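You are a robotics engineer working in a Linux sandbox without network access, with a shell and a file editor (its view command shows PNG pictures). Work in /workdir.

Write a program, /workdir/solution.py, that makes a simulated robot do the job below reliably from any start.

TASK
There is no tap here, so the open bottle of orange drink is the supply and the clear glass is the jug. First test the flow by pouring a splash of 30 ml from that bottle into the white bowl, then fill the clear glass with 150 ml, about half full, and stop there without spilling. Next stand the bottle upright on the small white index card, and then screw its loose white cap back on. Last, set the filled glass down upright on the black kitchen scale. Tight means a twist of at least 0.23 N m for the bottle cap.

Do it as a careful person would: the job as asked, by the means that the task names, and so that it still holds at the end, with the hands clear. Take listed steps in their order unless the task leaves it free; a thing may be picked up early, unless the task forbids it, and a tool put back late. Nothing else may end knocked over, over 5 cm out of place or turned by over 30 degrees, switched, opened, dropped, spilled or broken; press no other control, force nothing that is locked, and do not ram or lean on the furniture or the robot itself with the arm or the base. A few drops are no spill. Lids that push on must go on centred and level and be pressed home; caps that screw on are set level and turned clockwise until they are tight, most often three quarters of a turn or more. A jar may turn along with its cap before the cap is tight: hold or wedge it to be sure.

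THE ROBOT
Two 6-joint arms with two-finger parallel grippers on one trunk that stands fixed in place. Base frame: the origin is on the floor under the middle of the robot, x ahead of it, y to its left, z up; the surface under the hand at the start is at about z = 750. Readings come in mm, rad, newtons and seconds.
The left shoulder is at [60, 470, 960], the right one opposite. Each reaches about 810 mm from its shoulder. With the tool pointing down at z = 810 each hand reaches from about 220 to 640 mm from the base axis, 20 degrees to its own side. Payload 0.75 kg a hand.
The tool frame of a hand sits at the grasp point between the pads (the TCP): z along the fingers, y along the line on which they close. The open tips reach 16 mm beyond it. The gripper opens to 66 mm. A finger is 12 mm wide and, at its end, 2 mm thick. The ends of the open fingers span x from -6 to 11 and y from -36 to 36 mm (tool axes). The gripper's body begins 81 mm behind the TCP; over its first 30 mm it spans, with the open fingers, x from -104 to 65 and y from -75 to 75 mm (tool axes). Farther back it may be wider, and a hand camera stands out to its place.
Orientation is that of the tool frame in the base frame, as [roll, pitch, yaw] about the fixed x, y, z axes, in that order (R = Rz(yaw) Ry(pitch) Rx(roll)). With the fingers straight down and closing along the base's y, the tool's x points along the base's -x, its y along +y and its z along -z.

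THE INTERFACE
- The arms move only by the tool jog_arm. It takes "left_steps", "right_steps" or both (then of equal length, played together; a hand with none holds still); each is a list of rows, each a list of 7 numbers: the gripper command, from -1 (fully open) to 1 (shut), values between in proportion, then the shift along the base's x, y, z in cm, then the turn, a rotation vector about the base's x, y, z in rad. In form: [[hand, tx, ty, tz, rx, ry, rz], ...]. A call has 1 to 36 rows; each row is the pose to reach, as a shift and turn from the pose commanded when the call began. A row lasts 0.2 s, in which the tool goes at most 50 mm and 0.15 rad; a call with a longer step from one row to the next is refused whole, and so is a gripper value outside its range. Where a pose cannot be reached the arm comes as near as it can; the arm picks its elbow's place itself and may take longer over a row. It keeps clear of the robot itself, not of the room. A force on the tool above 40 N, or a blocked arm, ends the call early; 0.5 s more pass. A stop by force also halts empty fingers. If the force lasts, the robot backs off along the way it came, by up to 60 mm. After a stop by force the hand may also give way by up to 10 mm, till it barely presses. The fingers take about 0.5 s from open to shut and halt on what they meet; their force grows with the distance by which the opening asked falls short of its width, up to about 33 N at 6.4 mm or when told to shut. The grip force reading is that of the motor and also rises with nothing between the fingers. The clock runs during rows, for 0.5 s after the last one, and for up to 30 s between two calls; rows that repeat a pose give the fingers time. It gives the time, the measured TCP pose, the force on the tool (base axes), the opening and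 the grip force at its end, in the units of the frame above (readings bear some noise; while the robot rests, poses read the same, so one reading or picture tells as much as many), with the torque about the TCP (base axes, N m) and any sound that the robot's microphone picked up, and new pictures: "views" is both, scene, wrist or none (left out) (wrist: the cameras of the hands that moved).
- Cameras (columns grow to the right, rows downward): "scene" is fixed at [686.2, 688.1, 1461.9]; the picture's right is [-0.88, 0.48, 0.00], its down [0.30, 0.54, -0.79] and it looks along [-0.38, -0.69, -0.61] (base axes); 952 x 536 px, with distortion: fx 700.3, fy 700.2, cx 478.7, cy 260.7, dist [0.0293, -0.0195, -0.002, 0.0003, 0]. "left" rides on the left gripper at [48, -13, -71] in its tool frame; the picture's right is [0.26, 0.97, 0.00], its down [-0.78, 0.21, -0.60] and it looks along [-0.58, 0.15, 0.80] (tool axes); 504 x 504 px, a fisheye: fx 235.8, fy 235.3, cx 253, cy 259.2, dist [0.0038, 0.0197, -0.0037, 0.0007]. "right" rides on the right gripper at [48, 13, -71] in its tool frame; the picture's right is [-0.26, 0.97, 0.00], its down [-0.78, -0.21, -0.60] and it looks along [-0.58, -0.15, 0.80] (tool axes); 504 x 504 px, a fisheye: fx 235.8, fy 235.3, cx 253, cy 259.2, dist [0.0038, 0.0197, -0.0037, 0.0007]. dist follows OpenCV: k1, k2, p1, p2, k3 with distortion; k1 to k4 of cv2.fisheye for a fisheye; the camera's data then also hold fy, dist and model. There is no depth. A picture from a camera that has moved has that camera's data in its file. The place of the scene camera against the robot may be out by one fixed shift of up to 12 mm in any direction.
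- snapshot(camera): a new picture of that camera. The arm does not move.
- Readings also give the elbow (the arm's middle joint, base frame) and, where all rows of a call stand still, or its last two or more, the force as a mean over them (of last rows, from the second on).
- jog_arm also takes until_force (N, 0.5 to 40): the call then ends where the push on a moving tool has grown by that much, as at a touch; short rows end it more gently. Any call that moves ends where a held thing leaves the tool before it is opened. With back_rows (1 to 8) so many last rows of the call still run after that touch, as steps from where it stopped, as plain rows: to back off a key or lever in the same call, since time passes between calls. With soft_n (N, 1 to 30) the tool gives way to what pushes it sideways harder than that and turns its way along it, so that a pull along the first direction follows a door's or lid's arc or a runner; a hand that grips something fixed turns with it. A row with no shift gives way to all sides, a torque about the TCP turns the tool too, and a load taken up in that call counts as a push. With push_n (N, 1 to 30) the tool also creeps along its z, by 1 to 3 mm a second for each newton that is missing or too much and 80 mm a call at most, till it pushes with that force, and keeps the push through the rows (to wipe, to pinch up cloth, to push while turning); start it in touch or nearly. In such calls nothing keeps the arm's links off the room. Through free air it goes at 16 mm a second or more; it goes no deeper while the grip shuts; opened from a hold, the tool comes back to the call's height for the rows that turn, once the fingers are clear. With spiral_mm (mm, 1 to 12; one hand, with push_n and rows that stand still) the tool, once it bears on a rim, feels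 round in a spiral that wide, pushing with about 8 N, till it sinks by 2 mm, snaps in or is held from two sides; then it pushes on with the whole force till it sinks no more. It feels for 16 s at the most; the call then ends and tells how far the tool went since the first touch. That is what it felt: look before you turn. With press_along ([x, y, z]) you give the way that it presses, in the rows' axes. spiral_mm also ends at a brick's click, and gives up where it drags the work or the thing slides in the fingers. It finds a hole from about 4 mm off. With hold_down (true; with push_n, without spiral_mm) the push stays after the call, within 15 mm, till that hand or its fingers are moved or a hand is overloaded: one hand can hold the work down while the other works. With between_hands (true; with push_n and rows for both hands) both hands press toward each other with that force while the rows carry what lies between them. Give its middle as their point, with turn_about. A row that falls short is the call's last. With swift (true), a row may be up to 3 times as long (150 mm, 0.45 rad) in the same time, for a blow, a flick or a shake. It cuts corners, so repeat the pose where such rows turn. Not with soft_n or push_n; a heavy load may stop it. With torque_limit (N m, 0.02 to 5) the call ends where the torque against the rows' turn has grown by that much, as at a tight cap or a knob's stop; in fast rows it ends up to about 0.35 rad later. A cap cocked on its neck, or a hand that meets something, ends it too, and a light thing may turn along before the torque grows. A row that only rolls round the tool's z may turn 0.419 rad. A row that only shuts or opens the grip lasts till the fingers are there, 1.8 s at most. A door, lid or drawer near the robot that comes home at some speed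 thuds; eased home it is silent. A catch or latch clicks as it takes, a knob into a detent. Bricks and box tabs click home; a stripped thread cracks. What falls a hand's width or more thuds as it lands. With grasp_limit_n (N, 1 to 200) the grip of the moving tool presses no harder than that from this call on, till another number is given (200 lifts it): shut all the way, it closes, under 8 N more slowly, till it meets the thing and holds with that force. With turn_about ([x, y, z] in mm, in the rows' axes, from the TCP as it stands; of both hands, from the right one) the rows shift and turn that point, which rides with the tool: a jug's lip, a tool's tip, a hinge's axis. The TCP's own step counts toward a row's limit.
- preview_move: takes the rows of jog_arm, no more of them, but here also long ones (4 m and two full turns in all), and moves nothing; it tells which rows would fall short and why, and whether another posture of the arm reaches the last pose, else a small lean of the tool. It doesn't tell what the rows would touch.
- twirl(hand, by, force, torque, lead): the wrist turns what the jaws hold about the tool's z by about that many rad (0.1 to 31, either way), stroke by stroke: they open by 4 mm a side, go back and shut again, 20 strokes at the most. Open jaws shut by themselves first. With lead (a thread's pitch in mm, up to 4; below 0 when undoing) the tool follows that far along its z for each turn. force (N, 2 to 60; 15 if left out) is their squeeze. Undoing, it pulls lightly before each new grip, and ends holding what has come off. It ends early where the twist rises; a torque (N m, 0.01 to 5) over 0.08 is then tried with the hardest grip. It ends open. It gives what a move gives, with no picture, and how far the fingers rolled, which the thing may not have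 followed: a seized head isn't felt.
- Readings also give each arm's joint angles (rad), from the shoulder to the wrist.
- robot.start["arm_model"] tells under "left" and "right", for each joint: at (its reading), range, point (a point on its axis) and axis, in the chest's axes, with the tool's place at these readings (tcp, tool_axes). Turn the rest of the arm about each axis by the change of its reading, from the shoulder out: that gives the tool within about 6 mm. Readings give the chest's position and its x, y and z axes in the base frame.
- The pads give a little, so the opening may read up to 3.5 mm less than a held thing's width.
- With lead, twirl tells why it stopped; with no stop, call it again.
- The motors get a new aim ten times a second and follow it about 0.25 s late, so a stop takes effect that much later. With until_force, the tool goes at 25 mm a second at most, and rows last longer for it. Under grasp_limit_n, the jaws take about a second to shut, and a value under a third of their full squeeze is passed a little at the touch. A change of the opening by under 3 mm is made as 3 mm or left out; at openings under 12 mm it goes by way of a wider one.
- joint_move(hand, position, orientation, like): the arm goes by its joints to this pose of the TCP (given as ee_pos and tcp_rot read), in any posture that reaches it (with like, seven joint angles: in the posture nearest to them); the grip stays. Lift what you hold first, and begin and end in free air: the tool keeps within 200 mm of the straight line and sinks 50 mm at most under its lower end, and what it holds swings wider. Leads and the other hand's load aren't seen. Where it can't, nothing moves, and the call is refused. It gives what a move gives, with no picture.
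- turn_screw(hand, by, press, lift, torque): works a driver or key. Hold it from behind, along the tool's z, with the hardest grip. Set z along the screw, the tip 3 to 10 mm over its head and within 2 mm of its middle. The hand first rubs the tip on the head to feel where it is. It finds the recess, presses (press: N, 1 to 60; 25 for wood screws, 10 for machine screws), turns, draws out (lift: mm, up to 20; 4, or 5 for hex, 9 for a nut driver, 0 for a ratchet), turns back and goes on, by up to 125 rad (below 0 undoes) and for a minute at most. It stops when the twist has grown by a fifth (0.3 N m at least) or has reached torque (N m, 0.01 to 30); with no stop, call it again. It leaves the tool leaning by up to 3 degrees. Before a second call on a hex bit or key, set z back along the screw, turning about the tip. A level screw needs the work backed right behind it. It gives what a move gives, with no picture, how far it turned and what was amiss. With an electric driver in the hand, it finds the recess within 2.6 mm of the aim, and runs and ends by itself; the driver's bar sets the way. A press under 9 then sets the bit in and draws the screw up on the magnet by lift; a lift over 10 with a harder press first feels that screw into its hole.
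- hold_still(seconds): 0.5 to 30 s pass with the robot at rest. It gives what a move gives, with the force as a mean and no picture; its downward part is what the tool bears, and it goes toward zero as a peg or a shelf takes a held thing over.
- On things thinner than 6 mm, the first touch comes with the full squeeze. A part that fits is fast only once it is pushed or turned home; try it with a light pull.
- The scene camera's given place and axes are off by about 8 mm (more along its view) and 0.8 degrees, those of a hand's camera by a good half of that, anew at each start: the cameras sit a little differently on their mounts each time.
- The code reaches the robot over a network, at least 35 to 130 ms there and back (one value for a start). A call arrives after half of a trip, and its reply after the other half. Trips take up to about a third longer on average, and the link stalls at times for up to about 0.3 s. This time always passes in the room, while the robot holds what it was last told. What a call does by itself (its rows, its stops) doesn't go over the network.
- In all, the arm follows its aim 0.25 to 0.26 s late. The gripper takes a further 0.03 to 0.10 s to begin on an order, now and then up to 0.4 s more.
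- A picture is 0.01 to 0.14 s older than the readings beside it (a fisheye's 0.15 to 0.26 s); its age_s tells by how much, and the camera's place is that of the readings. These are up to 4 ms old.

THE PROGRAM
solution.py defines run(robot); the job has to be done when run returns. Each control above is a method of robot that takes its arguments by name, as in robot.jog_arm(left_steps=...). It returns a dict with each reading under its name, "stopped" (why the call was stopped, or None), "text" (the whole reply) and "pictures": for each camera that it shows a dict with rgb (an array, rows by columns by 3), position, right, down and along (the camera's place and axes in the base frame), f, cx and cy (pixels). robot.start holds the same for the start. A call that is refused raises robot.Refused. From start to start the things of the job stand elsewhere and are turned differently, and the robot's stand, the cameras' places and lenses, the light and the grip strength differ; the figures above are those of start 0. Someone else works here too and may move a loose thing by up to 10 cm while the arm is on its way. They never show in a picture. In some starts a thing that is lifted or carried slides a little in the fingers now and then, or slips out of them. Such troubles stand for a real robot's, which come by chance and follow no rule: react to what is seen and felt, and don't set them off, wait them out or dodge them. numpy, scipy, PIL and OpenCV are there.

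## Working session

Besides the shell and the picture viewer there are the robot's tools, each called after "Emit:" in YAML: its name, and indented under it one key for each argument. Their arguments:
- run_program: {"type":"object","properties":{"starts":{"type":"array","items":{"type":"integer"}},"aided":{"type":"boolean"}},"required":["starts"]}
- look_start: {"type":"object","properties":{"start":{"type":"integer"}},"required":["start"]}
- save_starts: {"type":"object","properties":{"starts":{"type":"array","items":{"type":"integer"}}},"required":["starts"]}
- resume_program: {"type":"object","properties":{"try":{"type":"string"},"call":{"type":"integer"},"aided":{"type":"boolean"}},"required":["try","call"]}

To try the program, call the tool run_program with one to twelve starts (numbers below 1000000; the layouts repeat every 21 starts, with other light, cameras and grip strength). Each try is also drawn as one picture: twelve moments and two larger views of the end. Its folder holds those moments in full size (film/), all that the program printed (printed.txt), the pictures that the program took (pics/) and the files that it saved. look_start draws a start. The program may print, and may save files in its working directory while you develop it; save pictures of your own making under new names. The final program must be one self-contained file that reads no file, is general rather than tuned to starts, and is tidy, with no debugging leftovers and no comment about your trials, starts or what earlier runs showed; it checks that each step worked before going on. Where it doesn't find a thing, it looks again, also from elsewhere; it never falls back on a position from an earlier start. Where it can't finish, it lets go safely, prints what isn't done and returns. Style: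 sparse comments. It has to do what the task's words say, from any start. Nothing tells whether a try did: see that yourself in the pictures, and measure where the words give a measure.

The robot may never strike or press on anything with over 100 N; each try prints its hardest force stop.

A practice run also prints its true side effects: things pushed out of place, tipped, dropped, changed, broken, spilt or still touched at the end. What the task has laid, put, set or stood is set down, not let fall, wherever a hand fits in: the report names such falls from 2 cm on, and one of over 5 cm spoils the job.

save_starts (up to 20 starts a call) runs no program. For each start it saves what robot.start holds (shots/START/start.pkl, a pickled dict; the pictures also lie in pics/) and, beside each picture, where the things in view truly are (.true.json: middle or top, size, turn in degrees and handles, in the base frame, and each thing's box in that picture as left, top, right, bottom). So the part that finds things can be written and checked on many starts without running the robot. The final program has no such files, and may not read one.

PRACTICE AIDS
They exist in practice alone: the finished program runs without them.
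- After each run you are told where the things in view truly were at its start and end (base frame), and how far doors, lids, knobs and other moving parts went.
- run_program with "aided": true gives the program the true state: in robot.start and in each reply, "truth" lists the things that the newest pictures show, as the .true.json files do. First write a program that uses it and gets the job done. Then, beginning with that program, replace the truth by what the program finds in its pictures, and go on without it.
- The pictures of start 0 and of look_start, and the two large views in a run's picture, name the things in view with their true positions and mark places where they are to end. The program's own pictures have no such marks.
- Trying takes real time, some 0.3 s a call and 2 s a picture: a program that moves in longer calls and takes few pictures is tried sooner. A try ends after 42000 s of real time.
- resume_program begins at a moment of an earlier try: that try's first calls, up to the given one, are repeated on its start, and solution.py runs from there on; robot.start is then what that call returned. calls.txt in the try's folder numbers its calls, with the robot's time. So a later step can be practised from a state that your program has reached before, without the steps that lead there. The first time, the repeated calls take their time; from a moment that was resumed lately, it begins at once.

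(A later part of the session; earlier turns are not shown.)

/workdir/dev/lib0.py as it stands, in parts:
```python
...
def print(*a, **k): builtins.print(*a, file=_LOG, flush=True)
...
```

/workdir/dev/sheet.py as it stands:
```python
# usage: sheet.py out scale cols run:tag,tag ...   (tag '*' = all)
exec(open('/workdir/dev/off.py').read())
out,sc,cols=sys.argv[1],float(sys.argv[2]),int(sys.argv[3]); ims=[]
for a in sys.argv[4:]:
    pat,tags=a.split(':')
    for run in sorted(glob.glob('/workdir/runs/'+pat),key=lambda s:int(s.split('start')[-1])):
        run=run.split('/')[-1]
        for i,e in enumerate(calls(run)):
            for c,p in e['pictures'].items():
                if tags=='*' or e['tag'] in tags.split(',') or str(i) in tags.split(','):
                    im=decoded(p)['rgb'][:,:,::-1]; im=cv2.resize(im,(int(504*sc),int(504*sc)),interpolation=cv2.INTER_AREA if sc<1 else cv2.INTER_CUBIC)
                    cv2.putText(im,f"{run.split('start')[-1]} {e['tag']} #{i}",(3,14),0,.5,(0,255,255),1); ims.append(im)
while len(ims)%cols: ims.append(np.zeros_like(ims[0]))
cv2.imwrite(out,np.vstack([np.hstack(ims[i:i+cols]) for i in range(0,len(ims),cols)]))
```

Emit:
run_program:
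  starts: [1,25,32,36,41,43,45,49,54,56]
  aided: true

```text
start 1: the program ran to its end; ended at 218 s after 247 calls; force stops 0; side effects: orange drink is still touched; picture: runs/021_start1/film.png
truly, at the start (base frame, mm): sports drink bottle middle [504.0, -92.0, 852.0], turned 81.0 degrees; cereal bowl middle [391.0, 302.0, 784.0], turned -125.0 degrees; tumbler middle [512.0, 10.0, 796.0], turned -7.0 degrees; index card middle [480.0, -200.0, 751.0], turned -90.0 degrees; kitchen scale middle [332.0, 57.0, 759.0], turned -7.0 degrees; bottle cap middle [380.0, -140.0, 757.0], turned -90.0 degrees; kitchen scale tare button middle [377.0, -35.0, 769.0], slid to -0.0 (shut 0.0, open 2.0)
truly, at the end (base frame, mm): sports drink bottle middle [362.0, 392.0, 962.0], turned 120.0 degrees; cereal bowl middle [391.0, 302.0, 784.0], turned -125.0 degrees; tumbler middle [512.0, 10.0, 796.0], turned -7.0 degrees; index card middle [480.0, -200.0, 751.0], turned -90.0 degrees; kitchen scale middle [332.0, 57.0, 759.0], turned -7.0 degrees; paracord offcut middle [521.0, -456.0, 752.0]; paracord offcut middle [516.0, 526.0, 752.0]; shaker lid middle [627.0, 235.0, 831.0], turned -52.0 degrees; pepper dial middle [626.0, 236.0, 830.0], turned to 90.0 degrees (shut 0.0, open 90.0); paracord middle [603.0, -315.0, 753.0]; pepper shaker middle [627.0, 235.0, 791.0], turned -52.0 degrees; shaker lid middle [656.0, 198.0, 831.0], turned -70.0 degrees; salt dial middle [657.0, 198.0, 830.0], turned to 0.0 degrees (shut 0.0, open 90.0); candle lid middle [750.0, -400.0, 791.0], turned -90.0 degrees; cord lock middle [585.0, -669.0, 756.0], turned -75.0 degrees; paracord middle [580.0, 153.0, 753.0]
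truly, parts that move: kitchen scale tare button slides from 0 (shut) to 2 (open) mm: -0 at the start, -0 to -0 on the way, -0 at the end; pepper dial turns from 0 (shut) to 90 (open) degrees: 90 at the start, 90 to 90 on the way, 90 at the end; salt dial turns from 0 (shut) to 90 (open) degrees: 0 at the start, 0 to 0 on the way, 0 at the end; left sunglasses arm turns from 0 (shut) to 82 (open) degrees: -0 at the start, -0 to -0 on the way, -0 at the end; right sunglasses arm turns from 0 (shut) to 90 (open) degrees: 0 at the start, 0 to 0 on the way, 0 at the end; green plunger slides from 0 (shut) to 4 (open) mm: -0 at the start, -0 to -0 on the way, -0 at the end
ended by exception

start 25: the program ran to its end; ended at 714 s after 596 calls; force stops 0; side effects: none; picture: runs/021_start25/film.png
truly, at the start (base frame, mm): sports drink bottle middle [561.0, -68.0, 852.0], turned 3.0 degrees; cereal bowl middle [474.0, 212.0, 784.0], turned -2.0 degrees; tumbler middle [552.0, 79.0, 796.0], turned -87.0 degrees; index card middle [545.0, -216.0, 751.0], turned 93.0 degrees; kitchen scale middle [365.0, 20.0, 759.0], turned -90.0 degrees; kitchen scale tare button middle [279.0, -35.0, 769.0], slid to -0.0 (shut 0.0, open 2.0); bottle cap middle [430.0, -140.0, 757.0], turned -90.0 degrees
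truly, at the end (base frame, mm): sports drink bottle middle [504.0, -245.0, 854.0], turned -69.0 degrees; cereal bowl middle [474.0, 212.0, 784.0], turned -2.0 degrees; tumbler middle [552.0, 79.0, 796.0], turned -87.0 degrees; index card middle [545.0, -217.0, 753.0], turned 93.0 degrees; kitchen scale middle [365.0, 20.0, 759.0], turned -90.0 degrees; bottle cap middle [497.0, -246.0, 951.0], turned -88.0 degrees; paracord middle [653.0, -315.0, 753.0]; beaded sleeve middle [725.0, -251.0, 758.0], turned 130.0 degrees; lighter middle [729.0, -247.0, 758.0], turned 130.0 degrees; gas lever middle [748.0, -221.0, 758.0], slid to -0.0 (shut 0.0, open 3.0); spark wheel middle [755.0, -222.0, 758.0], turned to 0.0 degrees (shut 0.0, open 360.0); right sunglasses arm middle [761.0, -94.0, 773.0], turned to 0.0 degrees (shut 0.0, open 90.0); kitchen scale tare button middle [279.0, -35.0, 769.0], slid to -0.0 (shut 0.0, open 2.0); paracord offcut middle [571.0, -456.0, 752.0]; left sunglasses arm middle [746.0, 26.0, 773.0], turned to -0.0 degrees (shut 0.0, open 82.0); bottle cap middle [883.0, -167.0, 950.0], turned -110.0 degrees
truly, parts that move: kitchen scale tare button slides from 0 (shut) to 2 (open) mm: -0 at the start, -0 to -0 on the way, -0 at the end; pepper dial turns from 0 (shut) to 90 (open) degrees: 90 at the start, 90 to 90 on the way, 90 at the end; salt dial turns from 0 (shut) to 90 (open) degrees: 0 at the start, 0 to 0 on the way, 0 at the end; left sunglasses arm turns from 0 (shut) to 82 (open) degrees: -0 at the start, -0 to -0 on the way, -0 at the end; right sunglasses arm turns from 0 (shut) to 90 (open) degrees: 0 at the start, 0 to 0 on the way, 0 at the end; gas lever slides from 0 (shut) to 3 (open) mm: -0 at the start, -0 to -0 on the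 way, -0 at the end; spark wheel turns from 0 (shut) to 360 (open) degrees: 0 at the start, 0 to 0 on the way, 0 at the end; green plunger slides from 0 (shut) to 4 (open) mm: -0 at the start, -0 to -0 on the way, -0 at the end
ended by exception

start 32: the program ran to its end; ended at 550 s after 493 calls; force stops 0; side effects: orange drink is still touched; orange drink/cap is still touched; picture: runs/021_start32/film.png
truly, at the start (base frame, mm): sports drink bottle middle [554.0, -6.0, 852.0], turned -169.0 degrees; cereal bowl middle [488.0, 333.0, 784.0], turned -19.0 degrees; tumbler middle [540.0, 90.0, 796.0], turned -90.0 degrees; index card middle [553.0, -183.0, 751.0], turned -96.0 degrees; kitchen scale middle [386.0, 69.0, 759.0], turned 171.0 degrees; bottle cap middle [430.0, -90.0, 757.0], turned -90.0 degrees; kitchen scale tare button middle [344.0, 162.0, 769.0], slid to -0.0 (shut 0.0, open 2.0)
truly, at the end (base frame, mm): sports drink bottle middle [550.0, -163.0, 854.0], turned 169.0 degrees; cereal bowl middle [488.0, 333.0, 784.0], turned -19.0 degrees; tumbler middle [540.0, 90.0, 796.0], turned -90.0 degrees; index card middle [553.0, -183.0, 751.0], turned -96.0 degrees; kitchen scale middle [386.0, 69.0, 759.0], turned 171.0 degrees; bottle cap middle [550.0, -164.0, 955.0], turned -119.0 degrees; paracord middle [653.0, -265.0, 753.0]; beaded sleeve middle [725.0, -201.0, 758.0], turned 130.0 degrees; lighter middle [729.0, -197.0, 758.0], turned 130.0 degrees; spark wheel middle [755.0, -172.0, 758.0], turned to 0.0 degrees (shut 0.0, open 360.0); right sunglasses arm middle [761.0, -44.0, 773.0], turned to 0.0 degrees (shut 0.0, open 90.0); paracord offcut middle [571.0, -406.0, 752.0]; bottle cap middle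 [883.0, -117.0, 950.0], turned -110.0 degrees; left sunglasses arm middle [746.0, 76.0, 773.0], turned to -0.0 degrees (shut 0.0, open 82.0); candle lid middle [800.0, -350.0, 791.0], turned -90.0 degrees; sports drink bottle middle [883.0, -117.0, 852.0], turned -110.0 degrees
truly, parts that move: kitchen scale tare button slides from 0 (shut) to 2 (open) mm: -0 at the start, -0 to -0 on the way, -0 at the end; pepper dial turns from 0 (shut) to 90 (open) degrees: 90 at the start, 90 to 90 on the way, 90 at the end; salt dial turns from 0 (shut) to 90 (open) degrees: 0 at the start, 0 to 0 on the way, 0 at the end; left sunglasses arm turns from 0 (shut) to 82 (open) degrees: -0 at the start, -0 to -0 on the way, -0 at the end; right sunglasses arm turns from 0 (shut) to 90 (open) degrees: 0 at the start, 0 to 0 on the way, 0 at the end; spark wheel turns from 0 (shut) to 360 (open) degrees: 0 at the start, 0 to 0 on the way, 0 at the end; green plunger slides from 0 (shut) to 4 (open) mm: -0 at the start, -0 to -0 on the way, -0 at the end
ended by exception

start 36: the program ran to its end; ended at 486 s after 495 calls; force stops 0; side effects: none; picture: runs/021_start36/film.png
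truly, at the start (base frame, mm): sports drink bottle middle [510.0, 10.0, 852.0], turned -90.0 degrees; cereal bowl middle [416.0, 350.0, 784.0], turned 176.0 degrees; tumbler middle [506.0, 189.0, 796.0], turned 76.0 degrees; index card middle [480.0, -100.0, 751.0], turned -90.0 degrees; kitchen scale middle [315.0, 120.0, 759.0], turned -90.0 degrees; bottle cap middle [380.0, -40.0, 757.0], turned -90.0 degrees; kitchen scale tare button middle [229.0, 65.0, 769.0], slid to -0.0 (shut 0.0, open 2.0); shaker lid middle [627.0, 335.0, 831.0], turned -52.0 degrees; pepper dial middle [626.0, 336.0, 830.0], turned to 90.0 degrees (shut 0.0, open 90.0); paracord middle [580.0, 253.0, 753.0]; shaker lid middle [656.0, 298.0, 831.0], turned -70.0 degrees; salt dial middle [657.0, 298.0, 830.0], turned to 0.0 degrees (shut 0.0, open 90.0); pepper shaker middle [627.0, 335.0, 791.0], turned -52.0 degrees; salt shaker middle [656.0, 298.0, 791.0], turned -70.0 degrees
truly, at the end (base frame, mm): sports drink bottle middle [510.0, 20.0, 852.0], turned -93.0 degrees; cereal bowl middle [416.0, 350.0, 784.0], turned 176.0 degrees; tumbler middle [506.0, 189.0, 796.0], turned 76.0 degrees; index card middle [480.0, -100.0, 751.0], turned -90.0 degrees; kitchen scale middle [315.0, 120.0, 759.0], turned -90.0 degrees; shaker lid middle [627.0, 335.0, 831.0], turned -52.0 degrees; pepper dial middle [626.0, 336.0, 830.0], turned to 90.0 degrees (shut 0.0, open 90.0); bottle cap middle [380.0, -40.0, 757.0], turned -90.0 degrees; shaker lid middle [656.0, 298.0, 831.0], turned -70.0 degrees; salt dial middle [657.0, 298.0, 830.0], turned to 0.0 degrees (shut 0.0, open 90.0); pepper shaker middle [627.0, 335.0, 791.0], turned -52.0 degrees; salt shaker middle [656.0, 298.0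, 791.0], turned -70.0 degrees; paracord offcut middle [516.0, 626.0, 752.0]; paracord middle [580.0, 253.0, 753.0]; kitchen scale tare button middle [229.0, 65.0, 769.0], slid to -0.0 (shut 0.0, open 2.0); paracord middle [603.0, -215.0, 753.0]
truly, parts that move: kitchen scale tare button slides from 0 (shut) to 2 (open) mm: -0 at the start, -0 to -0 on the way, -0 at the end; pepper dial turns from 0 (shut) to 90 (open) degrees: 90 at the start, 90 to 90 on the way, 90 at the end; salt dial turns from 0 (shut) to 90 (open) degrees: 0 at the start, 0 to 0 on the way, 0 at the end; black plunger slides from 0 (shut) to 4 (open) mm: -0 at the start, -0 to -0 on the way, -0 at the end; left sunglasses arm turns from 0 (shut) to 82 (open) degrees: -0 at the start, -0 to -0 on the way, -0 at the end; right sunglasses arm turns from 0 (shut) to 90 (open) degrees: 0 at the start, 0 to 0 on the way, 0 at the end; gas lever slides from 0 (shut) to 3 (open) mm: -0 at the start, -0 to -0 on the way, -0 at the end; spark wheel turns from 0 (shut) to 360 (open) degrees: 0 at the start, 0 to 0 on the way, 0 at the end
ended by exception

start 41: the program ran to its end; ended at 579 s after 574 calls; force stops 2, the hardest at 40 N; side effects: spilled 6 ml or g; orange drink is still touched; orange drink/cap is still touched; something was spilt; picture: runs/021_start41/film.png
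truly, at the start (base frame, mm): sports drink bottle middle [496.0, -29.0, 852.0], turned -4.0 degrees; cereal bowl middle [384.0, 258.0, 784.0], turned -143.0 degrees; tumbler middle [515.0, 80.0, 796.0], turned 1.0 degrees; index card middle [473.0, -246.0, 751.0], turned 152.0 degrees; kitchen scale middle [315.0, 20.0, 759.0], turned -90.0 degrees; kitchen scale tare button middle [229.0, -35.0, 769.0], slid to -0.0 (shut 0.0, open 2.0); cord lock middle [585.0, -669.0, 756.0], turned -75.0 degrees; shaker lid middle [627.0, 235.0, 831.0], turned -52.0 degrees; pepper dial middle [626.0, 236.0, 830.0], turned to 90.0 degrees (shut 0.0, open 90.0); paracord middle [580.0, 153.0, 753.0]; shaker lid middle [656.0, 198.0, 831.0], turned -70.0 degrees; salt dial middle [657.0, 198.0, 830.0], turned to 0.0 degrees (shut 0.0, open 90.0); pepper shaker middle [627.0, 235.0, 791.0], turned -52.0 degrees; bottle cap middle [380.0, -140.0, 757.0], turned -90.0 degrees; paracord offcut middle [521.0, -456.0, 752.0]; salt shaker middle [656.0, 198.0, 791.0], turned -70.0 degrees
truly, at the end (base frame, mm): sports drink bottle middle [449.0, -239.0, 854.0], turned -14.0 degrees; cereal bowl middle [384.0, 258.0, 784.0], turned -143.0 degrees; tumbler middle [515.0, 80.0, 796.0], turned 1.0 degrees; index card middle [473.0, -246.0, 751.0], turned 152.0 degrees; kitchen scale middle [315.0, 20.0, 759.0], turned -90.0 degrees; bottle cap middle [469.0, -255.0, 963.0], turned -97.0 degrees; paracord middle [603.0, -315.0, 753.0]; beaded sleeve middle [675.0, -251.0, 758.0], turned 130.0 degrees; lighter middle [679.0, -247.0, 758.0], turned 130.0 degrees; paracord offcut middle [521.0, -456.0, 752.0]; right sunglasses arm middle [711.0, -94.0, 773.0], turned to 0.0 degrees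 (shut 0.0, open 90.0); candle lid middle [750.0, -400.0, 791.0], turned -90.0 degrees; bottle cap middle [833.0, -167.0, 950.0], turned -110.0 degrees; candle tin middle [750.0, -400.0, 771.0], turned -90.0 degrees; left sunglasses arm middle [696.0, 26.0, 773.0], turned to -0.0 degrees (shut 0.0, open 82.0); sports drink bottle middle [833.0, -167.0, 852.0], turned -110.0 degrees
truly, parts that move: kitchen scale tare button slides from 0 (shut) to 2 (open) mm: -0 at the start, -0 to -0 on the way, -0 at the end; pepper dial turns from 0 (shut) to 90 (open) degrees: 90 at the start, 90 to 90 on the way, 90 at the end; salt dial turns from 0 (shut) to 90 (open) degrees: 0 at the start, 0 to 0 on the way, 0 at the end; left sunglasses arm turns from 0 (shut) to 82 (open) degrees: -0 at the start, -0 to -0 on the way, -0 at the end; right sunglasses arm turns from 0 (shut) to 90 (open) degrees: 0 at the start, 0 to 0 on the way, 0 at the end
ended by exception

start 43: the program ran to its end; ended at 162 s after 144 calls; force stops 0; side effects: orange drink is still touched; picture: runs/021_start43/film.png
truly, at the start (base frame, mm): sports drink bottle middle [504.0, -92.0, 852.0], turned 81.0 degrees; cereal bowl middle [391.0, 302.0, 784.0], turned -125.0 degrees; tumbler middle [512.0, 10.0, 796.0], turned -7.0 degrees; index card middle [480.0, -200.0, 751.0], turned -90.0 degrees; kitchen scale middle [332.0, 57.0, 759.0], turned -7.0 degrees; bottle cap middle [380.0, -140.0, 757.0], turned -90.0 degrees; kitchen scale tare button middle [377.0, -35.0, 769.0], slid to -0.0 (shut 0.0, open 2.0); shaker lid middle [627.0, 235.0, 831.0], turned -52.0 degrees; pepper dial middle [626.0, 236.0, 830.0], turned to 90.0 degrees (shut 0.0, open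 90.0); paracord middle [580.0, 153.0, 753.0]; shaker lid middle [656.0, 198.0, 831.0], turned -70.0 degrees; salt dial middle [657.0, 198.0, 830.0], turned to 0.0 degrees (shut 0.0, open 90.0); pepper shaker middle [627.0, 235.0, 791.0], turned -52.0 degrees; salt shaker middle [656.0, 198.0, 791.0], turned -70.0 degrees
truly, at the end (base frame, mm): sports drink bottle middle [425.0, 413.0, 968.0], turned 120.0 degrees; cereal bowl middle [391.0, 302.0, 784.0], turned -125.0 degrees; tumbler middle [512.0, 10.0, 796.0], turned -7.0 degrees; index card middle [480.0, -200.0, 751.0], turned -90.0 degrees; kitchen scale middle [332.0, 57.0, 759.0], turned -7.0 degrees; paracord offcut middle [516.0, 526.0, 752.0]; shaker lid middle [627.0, 235.0, 831.0], turned -52.0 degrees; pepper dial middle [626.0, 236.0, 830.0], turned to 90.0 degrees (shut 0.0, open 90.0); paracord offcut middle [521.0, -456.0, 752.0]; pepper shaker middle [627.0, 235.0, 791.0], turned -52.0 degrees; shaker lid middle [656.0, 198.0, 831.0], turned -70.0 degrees; salt dial middle [657.0, 198.0, 830.0], turned to 0.0 degrees (shut 0.0, open 90.0); paracord middle [603.0, -315.0, 753.0]; salt shaker middle [656.0, 198.0, 791.0], turned -70.0 degrees; paracord middle [580.0, 153.0, 753.0]; candle lid middle [750.0, -400.0, 791.0], turned -90.0 degrees
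truly, parts that move: kitchen scale tare button slides from 0 (shut) to 2 (open) mm: -0 at the start, -0 to -0 on the way, -0 at the end; pepper dial turns from 0 (shut) to 90 (open) degrees: 90 at the start, 90 to 90 on the way, 90 at the end; salt dial turns from 0 (shut) to 90 (open) degrees: 0 at the start, 0 to 0 on the way, 0 at the end; left sunglasses arm turns from 0 (shut) to 82 (open) degrees: -0 at the start, -0 to -0 on the way, -0 at the end; right sunglasses arm turns from 0 (shut) to 90 (open) degrees: 0 at the start, 0 to 0 on the way, 0 at the end; green plunger slides from 0 (shut) to 4 (open) mm: -0 at the start, -0 to -0 on the way, -0 at the end
ended by exception

start 45: the program ran to its end; ended at 88 s after 56 calls; force stops 0; side effects: orange drink tipped; orange drink is still touched; picture: runs/021_start45/film.png
truly, at the start (base frame, mm): sports drink bottle middle [539.0, 12.0, 852.0], turned -9.0 degrees; cereal bowl middle [369.0, 358.0, 784.0], turned 36.0 degrees; tumbler middle [536.0, 209.0, 796.0], turned -169.0 degrees; index card middle [527.0, -141.0, 751.0], turned 92.0 degrees; kitchen scale middle [365.0, 120.0, 759.0], turned -90.0 degrees; kitchen scale tare button middle [279.0, 65.0, 769.0], slid to -0.0 (shut 0.0, open 2.0); bottle cap middle [430.0, -40.0, 757.0], turned -90.0 degrees; black plunger middle [624.0, -572.0, 756.0], slid to -0.0 (shut 0.0, open 4.0); cord lock middle [635.0, -569.0, 756.0], turned -75.0 degrees
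truly, at the end (base frame, mm): sports drink bottle middle [260.0, 494.0, 943.0], turned 45.0 degrees; cereal bowl middle [369.0, 358.0, 784.0], turned 36.0 degrees; tumbler middle [536.0, 209.0, 796.0], turned -169.0 degrees; index card middle [527.0, -141.0, 751.0], turned 92.0 degrees; kitchen scale middle [365.0, 120.0, 759.0], turned -90.0 degrees; paracord offcut middle [571.0, -356.0, 752.0]; black plunger middle [624.0, -572.0, 756.0], slid to -0.0 (shut 0.0, open 4.0); cord lock middle [635.0, -569.0, 756.0], turned -75.0 degrees; paracord offcut middle [566.0, 626.0, 752.0]; shaker lid middle [677.0, 335.0, 831.0], turned -52.0 degrees; pepper dial middle [676.0, 336.0, 830.0], turned to 90.0 degrees (shut 0.0, open 90.0); kitchen scale tare button middle [279.0, 65.0, 769.0], slid to -0.0 (shut 0.0, open 2.0)
truly, parts that move: kitchen scale tare button slides from 0 (shut) to 2 (open) mm: -0 at the start, -0 to -0 on the way, -0 at the end; black plunger slides from 0 (shut) to 4 (open) mm: -0 at the start, -0 to -0 on the way, -0 at the end; pepper dial turns from 0 (shut) to 90 (open) degrees: 90 at the start, 90 to 90 on the way, 90 at the end; salt dial turns from 0 (shut) to 90 (open) degrees: 0 at the start, 0 to 0 on the way, 0 at the end; right sunglasses arm turns from 0 (shut) to 90 (open) degrees: 0 at the start, 0 to 0 on the way, 0 at the end; left sunglasses arm turns from 0 (shut) to 82 (open) degrees: -0 at the start, -0 to -0 on the way, -0 at the end
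ended by exception

start 49: the program ran to its end; ended at 621 s after 537 calls; force stops 0; side effects: orange drink is still touched; orange drink/cap is still touched; picture: runs/021_start49/film.png
truly, at the start (base frame, mm): sports drink bottle middle [543.0, 34.0, 852.0], turned 25.0 degrees; cereal bowl middle [447.0, 344.0, 784.0], turned -22.0 degrees; tumbler middle [543.0, 183.0, 796.0], turned 89.0 degrees; index card middle [532.0, -135.0, 751.0], turned 3.0 degrees; kitchen scale middle [345.0, 102.0, 759.0], turned 84.0 degrees; kitchen scale tare button middle [436.0, 147.0, 769.0], slid to -0.0 (shut 0.0, open 2.0); bottle cap middle [430.0, -40.0, 757.0], turned -90.0 degrees
truly, at the end (base frame, mm): sports drink bottle middle [531.0, -130.0, 855.0], turned 24.0 degrees; cereal bowl middle [447.0, 344.0, 784.0], turned -22.0 degrees; tumbler middle [543.0, 183.0, 796.0], turned 89.0 degrees; index card middle [533.0, -135.0, 751.0], turned 4.0 degrees; kitchen scale middle [345.0, 102.0, 759.0], turned 84.0 degrees; bottle cap middle [532.0, -129.0, 953.0], turned 38.0 degrees; paracord middle [653.0, -215.0, 753.0]; beaded sleeve middle [725.0, -151.0, 758.0], turned 130.0 degrees; lighter middle [729.0, -147.0, 758.0], turned 130.0 degrees; spark wheel middle [755.0, -122.0, 758.0], turned to 0.0 degrees (shut 0.0, open 360.0); paracord offcut middle [571.0, -356.0, 752.0]; right sunglasses arm middle [761.0, 6.0, 773.0], turned to 0.0 degrees (shut 0.0, open 90.0); kitchen scale tare button middle [436.0, 147.0, 769.0], slid to -0.0 (shut 0.0, open 2.0); candle lid middle [800.0, -300.0, 791.0], turned -90.0 degrees; bottle cap middle [883.0, -67.0, 950.0], turned -110.0 degrees; candle tin middle [800.0, -300.0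, 771.0], turned -90.0 degrees
truly, parts that move: kitchen scale tare button slides from 0 (shut) to 2 (open) mm: -0 at the start, -0 to -0 on the way, -0 at the end; pepper dial turns from 0 (shut) to 90 (open) degrees: 90 at the start, 90 to 90 on the way, 90 at the end; salt dial turns from 0 (shut) to 90 (open) degrees: 0 at the start, 0 to 0 on the way, 0 at the end; left sunglasses arm turns from 0 (shut) to 82 (open) degrees: -0 at the start, -0 to -0 on the way, -0 at the end; right sunglasses arm turns from 0 (shut) to 90 (open) degrees: 0 at the start, 0 to 0 on the way, 0 at the end; spark wheel turns from 0 (shut) to 360 (open) degrees: 0 at the start, 0 to 0 on the way, 0 at the end; gas lever slides from 0 (shut) to 3 (open) mm: -0 at the start, -0 to -0 on the way, -0 at the end
ended by exception

start 54: the program ran to its end; ended at 212 s after 238 calls; force stops 0; side effects: orange drink is still touched; picture: runs/021_start54/film.png
truly, at the start (base frame, mm): sports drink bottle middle [481.0, -28.0, 852.0], turned -91.0 degrees; cereal bowl middle [338.0, 252.0, 784.0], turned 100.0 degrees; tumbler middle [490.0, 94.0, 796.0], turned 102.0 degrees; index card middle [476.0, -255.0, 751.0], turned -44.0 degrees; kitchen scale middle [337.0, 27.0, 759.0], turned 0.0 degrees; kitchen scale tare button middle [392.0, -59.0, 769.0], slid to -0.0 (shut 0.0, open 2.0); bottle cap middle [380.0, -140.0, 757.0], turned -90.0 degrees; shaker lid middle [627.0, 235.0, 831.0], turned -52.0 degrees; pepper dial middle [626.0, 236.0, 830.0], turned to 90.0 degrees (shut 0.0, open 90.0); paracord middle [580.0, 153.0, 753.0]; shaker lid middle [656.0, 198.0, 831.0], turned -70.0 degrees; salt dial middle [657.0, 198.0, 830.0],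 turned to 0.0 degrees (shut 0.0, open 90.0); pepper shaker middle [627.0, 235.0, 791.0], turned -52.0 degrees; salt shaker middle [656.0, 198.0, 791.0], turned -70.0 degrees
truly, at the end (base frame, mm): sports drink bottle middle [349.0, 320.0, 963.0], turned -66.0 degrees; cereal bowl middle [338.0, 252.0, 784.0], turned 100.0 degrees; tumbler middle [490.0, 94.0, 796.0], turned 102.0 degrees; index card middle [476.0, -255.0, 751.0], turned -44.0 degrees; kitchen scale middle [337.0, 27.0, 759.0], turned 0.0 degrees; paracord offcut middle [521.0, -456.0, 752.0]; shaker lid middle [627.0, 235.0, 831.0], turned -52.0 degrees; pepper dial middle [626.0, 236.0, 830.0], turned to 90.0 degrees (shut 0.0, open 90.0); pepper shaker middle [627.0, 235.0, 791.0], turned -52.0 degrees; shaker lid middle [656.0, 198.0, 831.0], turned -70.0 degrees; salt dial middle [657.0, 198.0, 830.0], turned to 0.0 degrees (shut 0.0, open 90.0); paracord middle [603.0, -315.0, 753.0]; paracord offcut middle [516.0, 526.0, 752.0]; paracord middle [580.0, 153.0, 753.0]; salt shaker middle [656.0, 198.0, 791.0], turned -70.0 degrees; candle lid middle [750.0, -400.0, 791.0], turned -90.0 degrees
truly, parts that move: kitchen scale tare button slides from 0 (shut) to 2 (open) mm: -0 at the start, -0 to -0 on the way, -0 at the end; pepper dial turns from 0 (shut) to 90 (open) degrees: 90 at the start, 90 to 90 on the way, 90 at the end; salt dial turns from 0 (shut) to 90 (open) degrees: 0 at the start, 0 to 0 on the way, 0 at the end; left sunglasses arm turns from 0 (shut) to 82 (open) degrees: -0 at the start, -0 to -0 on the way, -0 at the end; right sunglasses arm turns from 0 (shut) to 90 (open) degrees: 0 at the start, 0 to 0 on the way, 0 at the end; black plunger slides from 0 (shut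) to 4 (open) mm: -0 at the start, -0 to -0 on the way, -0 at the end; spark wheel turns from 0 (shut) to 360 (open) degrees: 0 at the start, 0 to 0 on the way, 0 at the end
ended by exception

start 56: the program ran to its end; ended at 661 s after 552 calls; force stops 0; side effects: orange drink is still touched; picture: runs/021_start56/film.png
truly, at the start (base frame, mm): sports drink bottle middle [484.0, -39.0, 852.0], turned -99.0 degrees; cereal bowl middle [347.0, 278.0, 784.0], turned -10.0 degrees; tumbler middle [504.0, 136.0, 796.0], turned 14.0 degrees; index card middle [476.0, -197.0, 751.0], turned -62.0 degrees; kitchen scale middle [315.0, 70.0, 759.0], turned -90.0 degrees; bottle cap middle [380.0, -90.0, 757.0], turned -90.0 degrees; kitchen scale tare button middle [229.0, 15.0, 769.0], slid to -0.0 (shut 0.0, open 2.0); shaker lid middle [627.0, 285.0, 831.0], turned -52.0 degrees; pepper dial middle [626.0, 286.0, 830.0], turned to 90.0 degrees (shut 0.0, open 90.0); paracord middle [580.0, 203.0, 753.0]; shaker lid middle [656.0, 248.0, 831.0], turned -70.0 degrees; salt dial middle [657.0, 248.0, 830.0], turned to 0.0 degrees (shut 0.0, open 90.0); paracord middle [603.0, -265.0, 753.0]; pepper shaker middle [627.0, 285.0, 791.0], turned -52.0 degrees
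truly, at the end (base frame, mm): sports drink bottle middle [471.0, -185.0, 854.0], turned -148.0 degrees; cereal bowl middle [347.0, 278.0, 784.0], turned -10.0 degrees; tumbler middle [504.0, 136.0, 796.0], turned 14.0 degrees; index card middle [475.0, -196.0, 751.0], turned -63.0 degrees; kitchen scale middle [315.0, 70.0, 759.0], turned -90.0 degrees; bottle cap middle [471.0, -184.0, 952.0], turned -54.0 degrees; paracord middle [603.0, -265.0, 753.0]; beaded sleeve middle [675.0, -201.0, 758.0], turned 130.0 degrees; lighter middle [679.0, -197.0, 758.0], turned 130.0 degrees; paracord offcut middle [521.0, -406.0, 752.0]; spark wheel middle [705.0, -172.0, 758.0], turned to 0.0 degrees (shut 0.0, open 360.0); right sunglasses arm middle [711.0, -44.0, 773.0], turned to 0.0 degrees (shut 0.0, open 90.0); kitchen scale tare button middle [229.0, 15.0, 769.0], slid to -0.0 (shut 0.0, open 2.0); candle lid middle [750.0, -350.0, 791.0], turned -90.0 degrees; candle tin middle [750.0, -350.0, 771.0], turned -90.0 degrees; bottle cap middle [833.0, -117.0, 950.0], turned -110.0 degrees
truly, parts that move: kitchen scale tare button slides from 0 (shut) to 2 (open) mm: -0 at the start, -0 to -0 on the way, -0 at the end; pepper dial turns from 0 (shut) to 90 (open) degrees: 90 at the start, 90 to 90 on the way, 90 at the end; salt dial turns from 0 (shut) to 90 (open) degrees: 0 at the start, 0 to 0 on the way, 0 at the end; left sunglasses arm turns from 0 (shut) to 82 (open) degrees: -0 at the start, -0 to -0 on the way, -0 at the end; right sunglasses arm turns from 0 (shut) to 90 (open) degrees: 0 at the start, 0 to 0 on the way, 0 at the end; spark wheel turns from 0 (shut) to 360 (open) degrees: 0 at the start, 0 to 0 on the way, 0 at the end; black plunger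 slides from 0 (shut) to 4 (open) mm: -0 at the start, -0 to -0 on the way, -0 at the end
ended by exception
```

```bash
cd /workdir; for s in 1 25 32 36 41 43 45 49 54 56; do echo "== $s"; tail -7 runs/021_start$s/log.txt | cut -c1-200; done
```

```text
== 1
    _pi(self, sp, *order); log('POURED', sp.shape.name, told('bottle', 'bowl', 'glass')); shot(self.bot, 'scene', 'poured'); TAG[0] = 'pour'
    ~~~^^^^^^^^^^^^^^^^^^
  File "solution.py", line 1115, in pour_into
    raise Trouble(f'the {spout.shape.name} was not filled')
<run_path>.Trouble: the bowl was not filled

real minutes 122.9
== 25
    try: return f(self, *a, **k)
                ~^^^^^^^^^^^^^^^
  File "solution.py", line 1362, in tighten_cap
    raise Trouble('the cap did not get tight')
<run_path>.Trouble: the cap did not get tight

real minutes 145.83
== 32
       ~~~~~~~~~~~~~^^^^^^^^^^^^^^^^^^^^
  File "solution.py", line 1448, in _alarm
    def _alarm(*a): raise Watchdog()
                    ^^^^^^^^^^^^^^^^
<run_path>.Watchdog

real minutes 150.0
== 36
    p, R, up = self.approach(arm, BOTTLE, lambda place: self.side_on(arm, place), [(100, 80), (45, 5), (0, 0)])
               ~~~~~~~~~~~~~^^^^^^^^^^^^^^^^^^^^^^^^^^^^^^^^^^^^^^^^^^^^^^^^^^^^^^^^^^^^^^^^^^^^^^^^^^^^^^^^^^^
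  File "solution.py", line 976, in approach
    raise Trouble(f'the {shape.name} could not be approached')
<run_path>.Trouble: the bottle could not be approached

real minutes 135.64
== 41
    arm.line(ring + UP * 40 - R @ hold.point, R, step=8, within=1.5)
    ~~~~~~~~^^^^^^^^^^^^^^^^^^^^^^^^^^^^^^^^^^^^^^^^^^^^^^^^^^^^^^^^
  File "solution.py", line 254, in line
    raise Trouble(f'the {self.name} arm was stopped: {stopped}')
<run_path>.Trouble: the right arm was stopped: stopped in row 3 (right hand): the force on the tool passed its limit at 40 N (the readings are from after the stop); the commanded pose is now the measu

real minutes 148.16
== 43
    spout.arrive()
    ~~~~~~~~~~~~^^
  File "solution.py", line 797, in arrive
    raise Trouble(f'the {self.shape.name} was not found')
<run_path>.Trouble: the bowl was not found

real minutes 55.47
== 45
    self.checked(self.arm.follow(path, **options))
    ~~~~~~~~~~~~^^^^^^^^^^^^^^^^^^^^^^^^^^^^^^^^^^
  File "solution.py", line 759, in checked
    raise Trouble(f'the left arm was stopped: {stopped}')
<run_path>.Trouble: the left arm was stopped: row 1 (row 1: the arm would meet the robot's body; short by 22.0 mm and 0.087 rad)

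real minutes 2.66
== 49
       ~~~~~~~~~~~~~^^^^^^^^^^^^^^^^^^^^
  File "solution.py", line 1448, in _alarm
    def _alarm(*a): raise Watchdog()
                    ^^^^^^^^^^^^^^^^
<run_path>.Watchdog

real minutes 150.0
== 54
    _pi(self, sp, *order); log('POURED', sp.shape.name, told('bottle', 'bowl', 'glass')); shot(self.bot, 'scene', 'poured'); TAG[0] = 'pour'
    ~~~^^^^^^^^^^^^^^^^^^
  File "solution.py", line 1115, in pour_into
    raise Trouble(f'the {spout.shape.name} was not filled')
<run_path>.Trouble: the bowl was not filled

real minutes 127.08
== 56
       ~~~~~~~~~~~~~^^^^^^^^^^^^^^^^^^^^
  File "solution.py", line 1448, in _alarm
    def _alarm(*a): raise Watchdog()
                    ^^^^^^^^^^^^^^^^
<run_path>.Watchdog

real minutes 150.0
```

```bash
cd /workdir; for s in 1 ; do echo "== $s"; grep -v "^  held\|^  find" runs/021_start$s/log.txt | cut -c1-130 | head -120; done
```

```text
== 1
set_opening[0]  32.8 l [502.3 -83.8 939.2] F [-8, 16, 4] Tz -0.05 g 35.2 bottle[504,-92,852]y81t0
pick_up[42]  36.0 l [ 509.3 -103.6  987.7] F [-6, 9, -10] Tz 0.08 g 34.8 bottle[513,-111,900]y81t0
stretch[]  47.2 l [ 274.2  -37.  1062.6] F [0, -13, -10] Tz -0.04 g 34.8 bottle[276,-42,976]y101t3
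hoist[1060]  47.2 l [ 274.2  -37.  1062.6] F [0, -13, -10] Tz -0.04 g 34.8 bottle[276,-42,976]y101t3
lower[922] True 67.8 l [324.3  59.6 959.3] F [1, -2, 0] Tz -0.12 g 34.8 bottle[326,51,870]y76t0
set_opening[46]  69.4 l [323.7  58.5 959.9] F [0, -2, -1] Tz -0.04 g 45.6 bottle[327,50,870]y76t0
set_opening[0]  84.0 l [322.5  60.5 959. ] F [1, -7, 3] Tz -0.08 g 34.8 bottle[326,50,870]y75t0
pick_up[42]  86.3 l [323.   60.3 997.2] F [-1, 1, -17] Tz 0.06 g 34.8 bottle[327,51,908]y75t0
  gauge B 68 105.6 ml 4.17 tilt 66.93 65 unseen 0 place [387.8 311.4 818.7] g 34.8 wall 201
  gauge B 69 105.6 ml 4.3 tilt 66.93 65 unseen 0 place [388.1 311.5 818.4] g 34.8 wall 203
  gauge B 71 106.8 ml 2.85 tilt 68.2 66 unseen 0 place [387.9 312.2 818. ] g 34.8 wall 206
  gauge B 73 107.7 ml 2.65 tilt 69.24 67 unseen 0 place [387.1 312.6 818.4] g 34.8 wall 209
  gauge B 75 108.6 ml 1.35 tilt 70.32 68 unseen 0 place [386.9 312.3 818.5] g 34.8 wall 212
  gauge B 77 109.6 ml 0.1 tilt 71.52 70 unseen 0 place [386.7 312.1 818.4] g 34.8 wall 215
  gauge B 79 110.5 ml 0.0 tilt 72.35 70 unseen 0 place [386.8 312.2 818.1] g 34.8 wall 219
  gauge B 81 111.3 ml 0.0 tilt 73.65 72 unseen 0 place [386.6 312.3 818.1] g 34.8 wall 223
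  gauge B 83 112.2 ml 0.0 tilt 74.68 73 unseen 0 place [386.6 312.4 818.1] g 34.8 wall 298
  gauge B 85 113.2 ml 0.0 tilt 74.58 73 unseen 0 place [387.3 312.5 818.3] g 34.8 wall 378
  gauge B 87 114.1 ml 0.0 tilt 75.26 73 unseen 0 place [387.2 311.9 818.8] g 34.8 wall 461
  gauge B 89 115.0 ml 0.0 tilt 75.82 74 unseen 0 place [386.8 312.  818.6] g 34.8 wall 534
  gauge B 91 115.8 ml 0.0 tilt 76.09 74 unseen 0 place [386.8 311.9 818.4] g 34.8 wall 621
  gauge B 93 116.8 ml 0.0 tilt 76.87 75 unseen 0 place [386.5 312.  817.8] g 34.8 wall 708
  gauge B 95 117.8 ml 0.0 tilt 77.17 75 unseen 0 place [387.  311.7 818.1] g 34.8 wall 807
  gauge B 97 118.7 ml 0.0 tilt 77.18 75 unseen 0 place [387.1 311.6 818.6] g 34.8 wall 911
  gauge B 99 119.6 ml 0.0 tilt 78.42 76 unseen 0 place [386.8 312.3 818.4] g 34.8 wall 1012
  gauge B 101 120.5 ml 0.0 tilt 78.86 77 unseen 0 place [386.6 312.1 818.3] g 34.8 wall 1115
  gauge B 103 121.4 ml 0.0 tilt 79.26 77 unseen 0 place [386.6 312.2 818.3] g 34.8 wall 1221
  gauge B 105 122.3 ml 0.0 tilt 79.77 78 unseen 0 place [386.5 312.5 818.3] g 34.8 wall 1330
  gauge B 107 123.2 ml 0.0 tilt 79.83 78 unseen 0 place [387.1 312.1 818.3] g 34.8 wall 1429
  gauge B 109 124.1 ml 0.0 tilt 80.91 79 unseen 1 place [387.1 312.1 818.3] g 34.8 wall 1537
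  gauge B 111 125.0 ml 0.0 tilt 81.7 80 unseen 2 place [387.1 312.1 818.3] g 34.8 wall 1669
  gauge B 113 126.1 ml 0.0 tilt 81.76 80 unseen 3 place [387.1 312.1 818.3] g 34.8 wall 1814
  gauge B 115 127.2 ml 0.0 tilt 82.68 81 unseen 4 place [387.1 312.1 818.3] g 34.8 wall 1962
  gauge B 118 130.2 ml 3.69 tilt 79.71 78 unseen 5 place [387.1 312.1 818.3] g 34.8 wall 2284
  gauge B 133 146.3 ml 3.81 tilt 67.21 65 unseen 0 place [387.3 311.8 818.5] g 34.8 wall 3121
  gauge B 134 146.3 ml 3.94 tilt 67.21 65 unseen 0 place [387.  311.9 818.7] g 34.8 wall 3137
  gauge B 136 147.5 ml 3.45 tilt 68.01 66 unseen 0 place [386.9 312.2 818.6] g 34.8 wall 3179
  gauge B 138 148.6 ml 2.97 tilt 69.04 67 unseen 0 place [387.1 312.  818.8] g 34.8 wall 3229
  gauge B 140 149.5 ml 2.61 tilt 70.4 68 unseen 0 place [387.3 312.3 818.6] g 34.8 wall 3273
  gauge B 142 150.4 ml 3.85 tilt 71.53 70 unseen 0 place [386.9 312.3 819. ] g 34.8 wall 3317
  gauge B 144 151.3 ml 2.93 tilt 72.34 70 unseen 0 place [387.3 312.2 818.6] g 34.8 wall 3358
  gauge B 146 152.4 ml 2.23 tilt 73.69 72 unseen 0 place [386.5 312.4 818.9] g 34.8 wall 3412
  gauge B 148 153.4 ml 0.08 tilt 74.13 72 unseen 0 place [386.9 312.4 818.5] g 34.8 wall 3461
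  gauge B 150 154.4 ml 3.13 tilt 74.6 73 unseen 0 place [387.  312.3 818.4] g 34.8 wall 3526
  gauge B 152 155.3 ml 2.61 tilt 75.51 73 unseen 0 place [387.1 312.  818.7] g 34.8 wall 3642
  gauge B 154 156.3 ml 0.96 tilt 75.9 74 unseen 0 place [386.8 312.  818.8] g 34.8 wall 3742
  gauge B 156 157.2 ml 0.94 tilt 76.57 74 unseen 0 place [386.6 312.1 818.6] g 34.8 wall 3837
  gauge B 158 158.1 ml 0.97 tilt 76.97 75 unseen 0 place [386.6 311.9 818.8] g 34.8 wall 3918
  gauge B 160 159.0 ml 1.01 tilt 77.37 75 unseen 0 place [386.7 312.  818.4] g 34.8 wall 4027
  gauge B 162 159.9 ml 0.8 tilt 77.76 76 unseen 0 place [386.4 312.3 818.4] g 34.8 wall 4124
  gauge B 164 160.8 ml 0.77 tilt 78.15 76 unseen 0 place [386.4 312.  818.4] g 34.8 wall 4231
  gauge B 166 161.7 ml 2.41 tilt 79.0 77 unseen 0 place [387.  312.3 818.5] g 34.8 wall 4341
  gauge B 168 162.7 ml 1.63 tilt 79.63 78 unseen 0 place [386.8 312.4 818. ] g 34.8 wall 4449
  gauge B 170 163.6 ml 1.12 tilt 80.08 78 unseen 0 place [387.8 312.4 817.5] g 34.8 wall 4541
  gauge B 172 164.6 ml 1.88 tilt 80.43 78 unseen 1 place [387.8 312.4 817.5] g 34.8 wall 4654
  gauge B 174 165.5 ml 1.49 tilt 80.94 79 unseen 2 place [387.8 312.4 817.5] g 34.8 wall 4752
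  gauge B 176 166.4 ml 1.21 tilt 81.33 79 unseen 3 place [387.8 312.4 817.5] g 34.8 wall 4858
  gauge B 178 167.3 ml 1.88 tilt 81.61 80 unseen 4 place [387.8 312.4 817.5] g 34.8 wall 4955
  gauge B 181 170.4 ml 2.52 tilt 78.86 77 unseen 5 place [387.8 312.4 817.5] g 34.8 wall 5194
  gauge B 196 186.2 ml 4.03 tilt 67.53 66 unseen 0 place [387.2 311.7 818.5] g 34.8 wall 5785
  gauge B 197 186.2 ml 4.15 tilt 67.53 66 unseen 0 place [387.3 311.7 818.4] g 34.8 wall 5788
  gauge B 199 187.4 ml 2.72 tilt 68.37 66 unseen 0 place [386.8 312.1 818.5] g 34.8 wall 5793
  gauge B 201 188.3 ml 2.22 tilt 69.44 67 unseen 0 place [387.2 312.2 818.5] g 34.8 wall 5797
  gauge B 203 189.1 ml 1.27 tilt 70.51 68 unseen 0 place [386.5 312.  818.7] g 34.8 wall 5801
  gauge B 205 190.0 ml 0.6 tilt 71.76 70 unseen 0 place [386.5 312.5 818.9] g 34.8 wall 5805
  gauge B 207 190.9 ml 0.22 tilt 72.73 71 unseen 0 place [386.7 312.8 818.7] g 34.8 wall 5809
  gauge B 209 191.8 ml 0.17 tilt 73.51 71 unseen 0 place [386.2 312.1 818.6] g 34.8 wall 5815
  gauge B 211 192.7 ml 0.08 tilt 74.36 72 unseen 0 place [386.9 312.  818.8] g 34.8 wall 5819
  gauge B 213 193.6 ml 0.08 tilt 75.11 73 unseen 0 place [386.7 312.1 818.9] g 34.8 wall 5823
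  gauge B 215 194.5 ml 0.03 tilt 75.89 74 unseen 0 place [386.5 312.3 818.5] g 34.8 wall 5857
  gauge B 217 195.4 ml 0.04 tilt 76.44 74 unseen 0 place [386.7 312.5 817.9] g 34.8 wall 5932
  gauge B 219 196.3 ml 0.0 tilt 76.93 75 unseen 0 place [387.3 312.2 818.3] g 34.8 wall 6014
  gauge B 221 197.2 ml 0.02 tilt 77.27 75 unseen 0 place [387.1 311.9 818.6] g 34.8 wall 6095
  gauge B 223 198.1 ml 0.0 tilt 77.89 76 unseen 0 place [386.9 312.1 818.2] g 34.8 wall 6168
  gauge B 225 199.0 ml 0.0 tilt 78.11 76 unseen 0 place [387.  312.  818.3] g 34.8 wall 6235
  gauge B 227 199.9 ml 0.0 tilt 78.85 77 unseen 0 place [386.6 312.1 818.5] g 34.8 wall 6308
  gauge B 229 200.8 ml 0.0 tilt 79.13 77 unseen 0 place [386.4 312.  818.4] g 34.8 wall 6369
  gauge B 231 201.8 ml 0.0 tilt 79.35 77 unseen 0 place [387.3 312.1 818.2] g 34.8 wall 6462
  gauge B 233 202.7 ml 0.0 tilt 80.15 78 unseen 1 place [387.3 312.1 818.2] g 34.8 wall 6551
  gauge B 235 203.6 ml 0.0 tilt 80.94 79 unseen 2 place [387.3 312.1 818.2] g 34.8 wall 6638
  gauge B 237 204.5 ml 0.0 tilt 81.43 79 unseen 3 place [387.3 312.1 818.2] g 34.8 wall 6727
  gauge B 239 205.4 ml 4.52 tilt 81.85 80 unseen 4 place [387.3 312.1 818.2] g 34.8 wall 6823
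  gauge B 242 208.5 ml 4.86 tilt 78.66 76 unseen 5 place [387.3 312.1 818.2] g 34.8 wall 7159

  File "solution.py", line 1543, in go
    Rr.park(); j.pour(); log(told(*NAMES))
               ~~~~~~^^
  File "solution.py", line 1460, in g
    try: return f(self, *a, **k)
                ~^^^^^^^^^^^^^^^
  File "solution.py", line 1138, in pour
    self.carry(self.left, self.take_bottle, self.pour_all)
    ~~~~~~~~~~^^^^^^^^^^^^^^^^^^^^^^^^^^^^^^^^^^^^^^^^^^^^
  File "solution.py", line 1023, in carry
    return use()
  File "solution.py", line 1123, in pour_all
    self.pour_into(spout, *order)
    ~~~~~~~~~~~~~~^^^^^^^^^^^^^^^
  File "solution.py", line 1533, in _lpi
    _pi(self, sp, *order); log('POURED', sp.shape.name, told('bottle', 'bowl', 'glass')); shot(self.bot, 'scene', 'poured'); TAG[0
    ~~~^^^^^^^^^^^^^^^^^^
  File "solution.py", line 1115, in pour_into
    raise Trouble(f'the {spout.shape.name} was not filled')
<run_path>.Trouble: the bowl was not filled

real minutes 122.9
```

```bash
cd /workdir; python3 dev/sheet.py view/w1.png 0.6 6 '021_*:WEIGH'; python3 -c "
import cv2; print(cv2.imread('/workdir/view/w1.png').shape)"
```

```text
(1208, 1812, 3)
```

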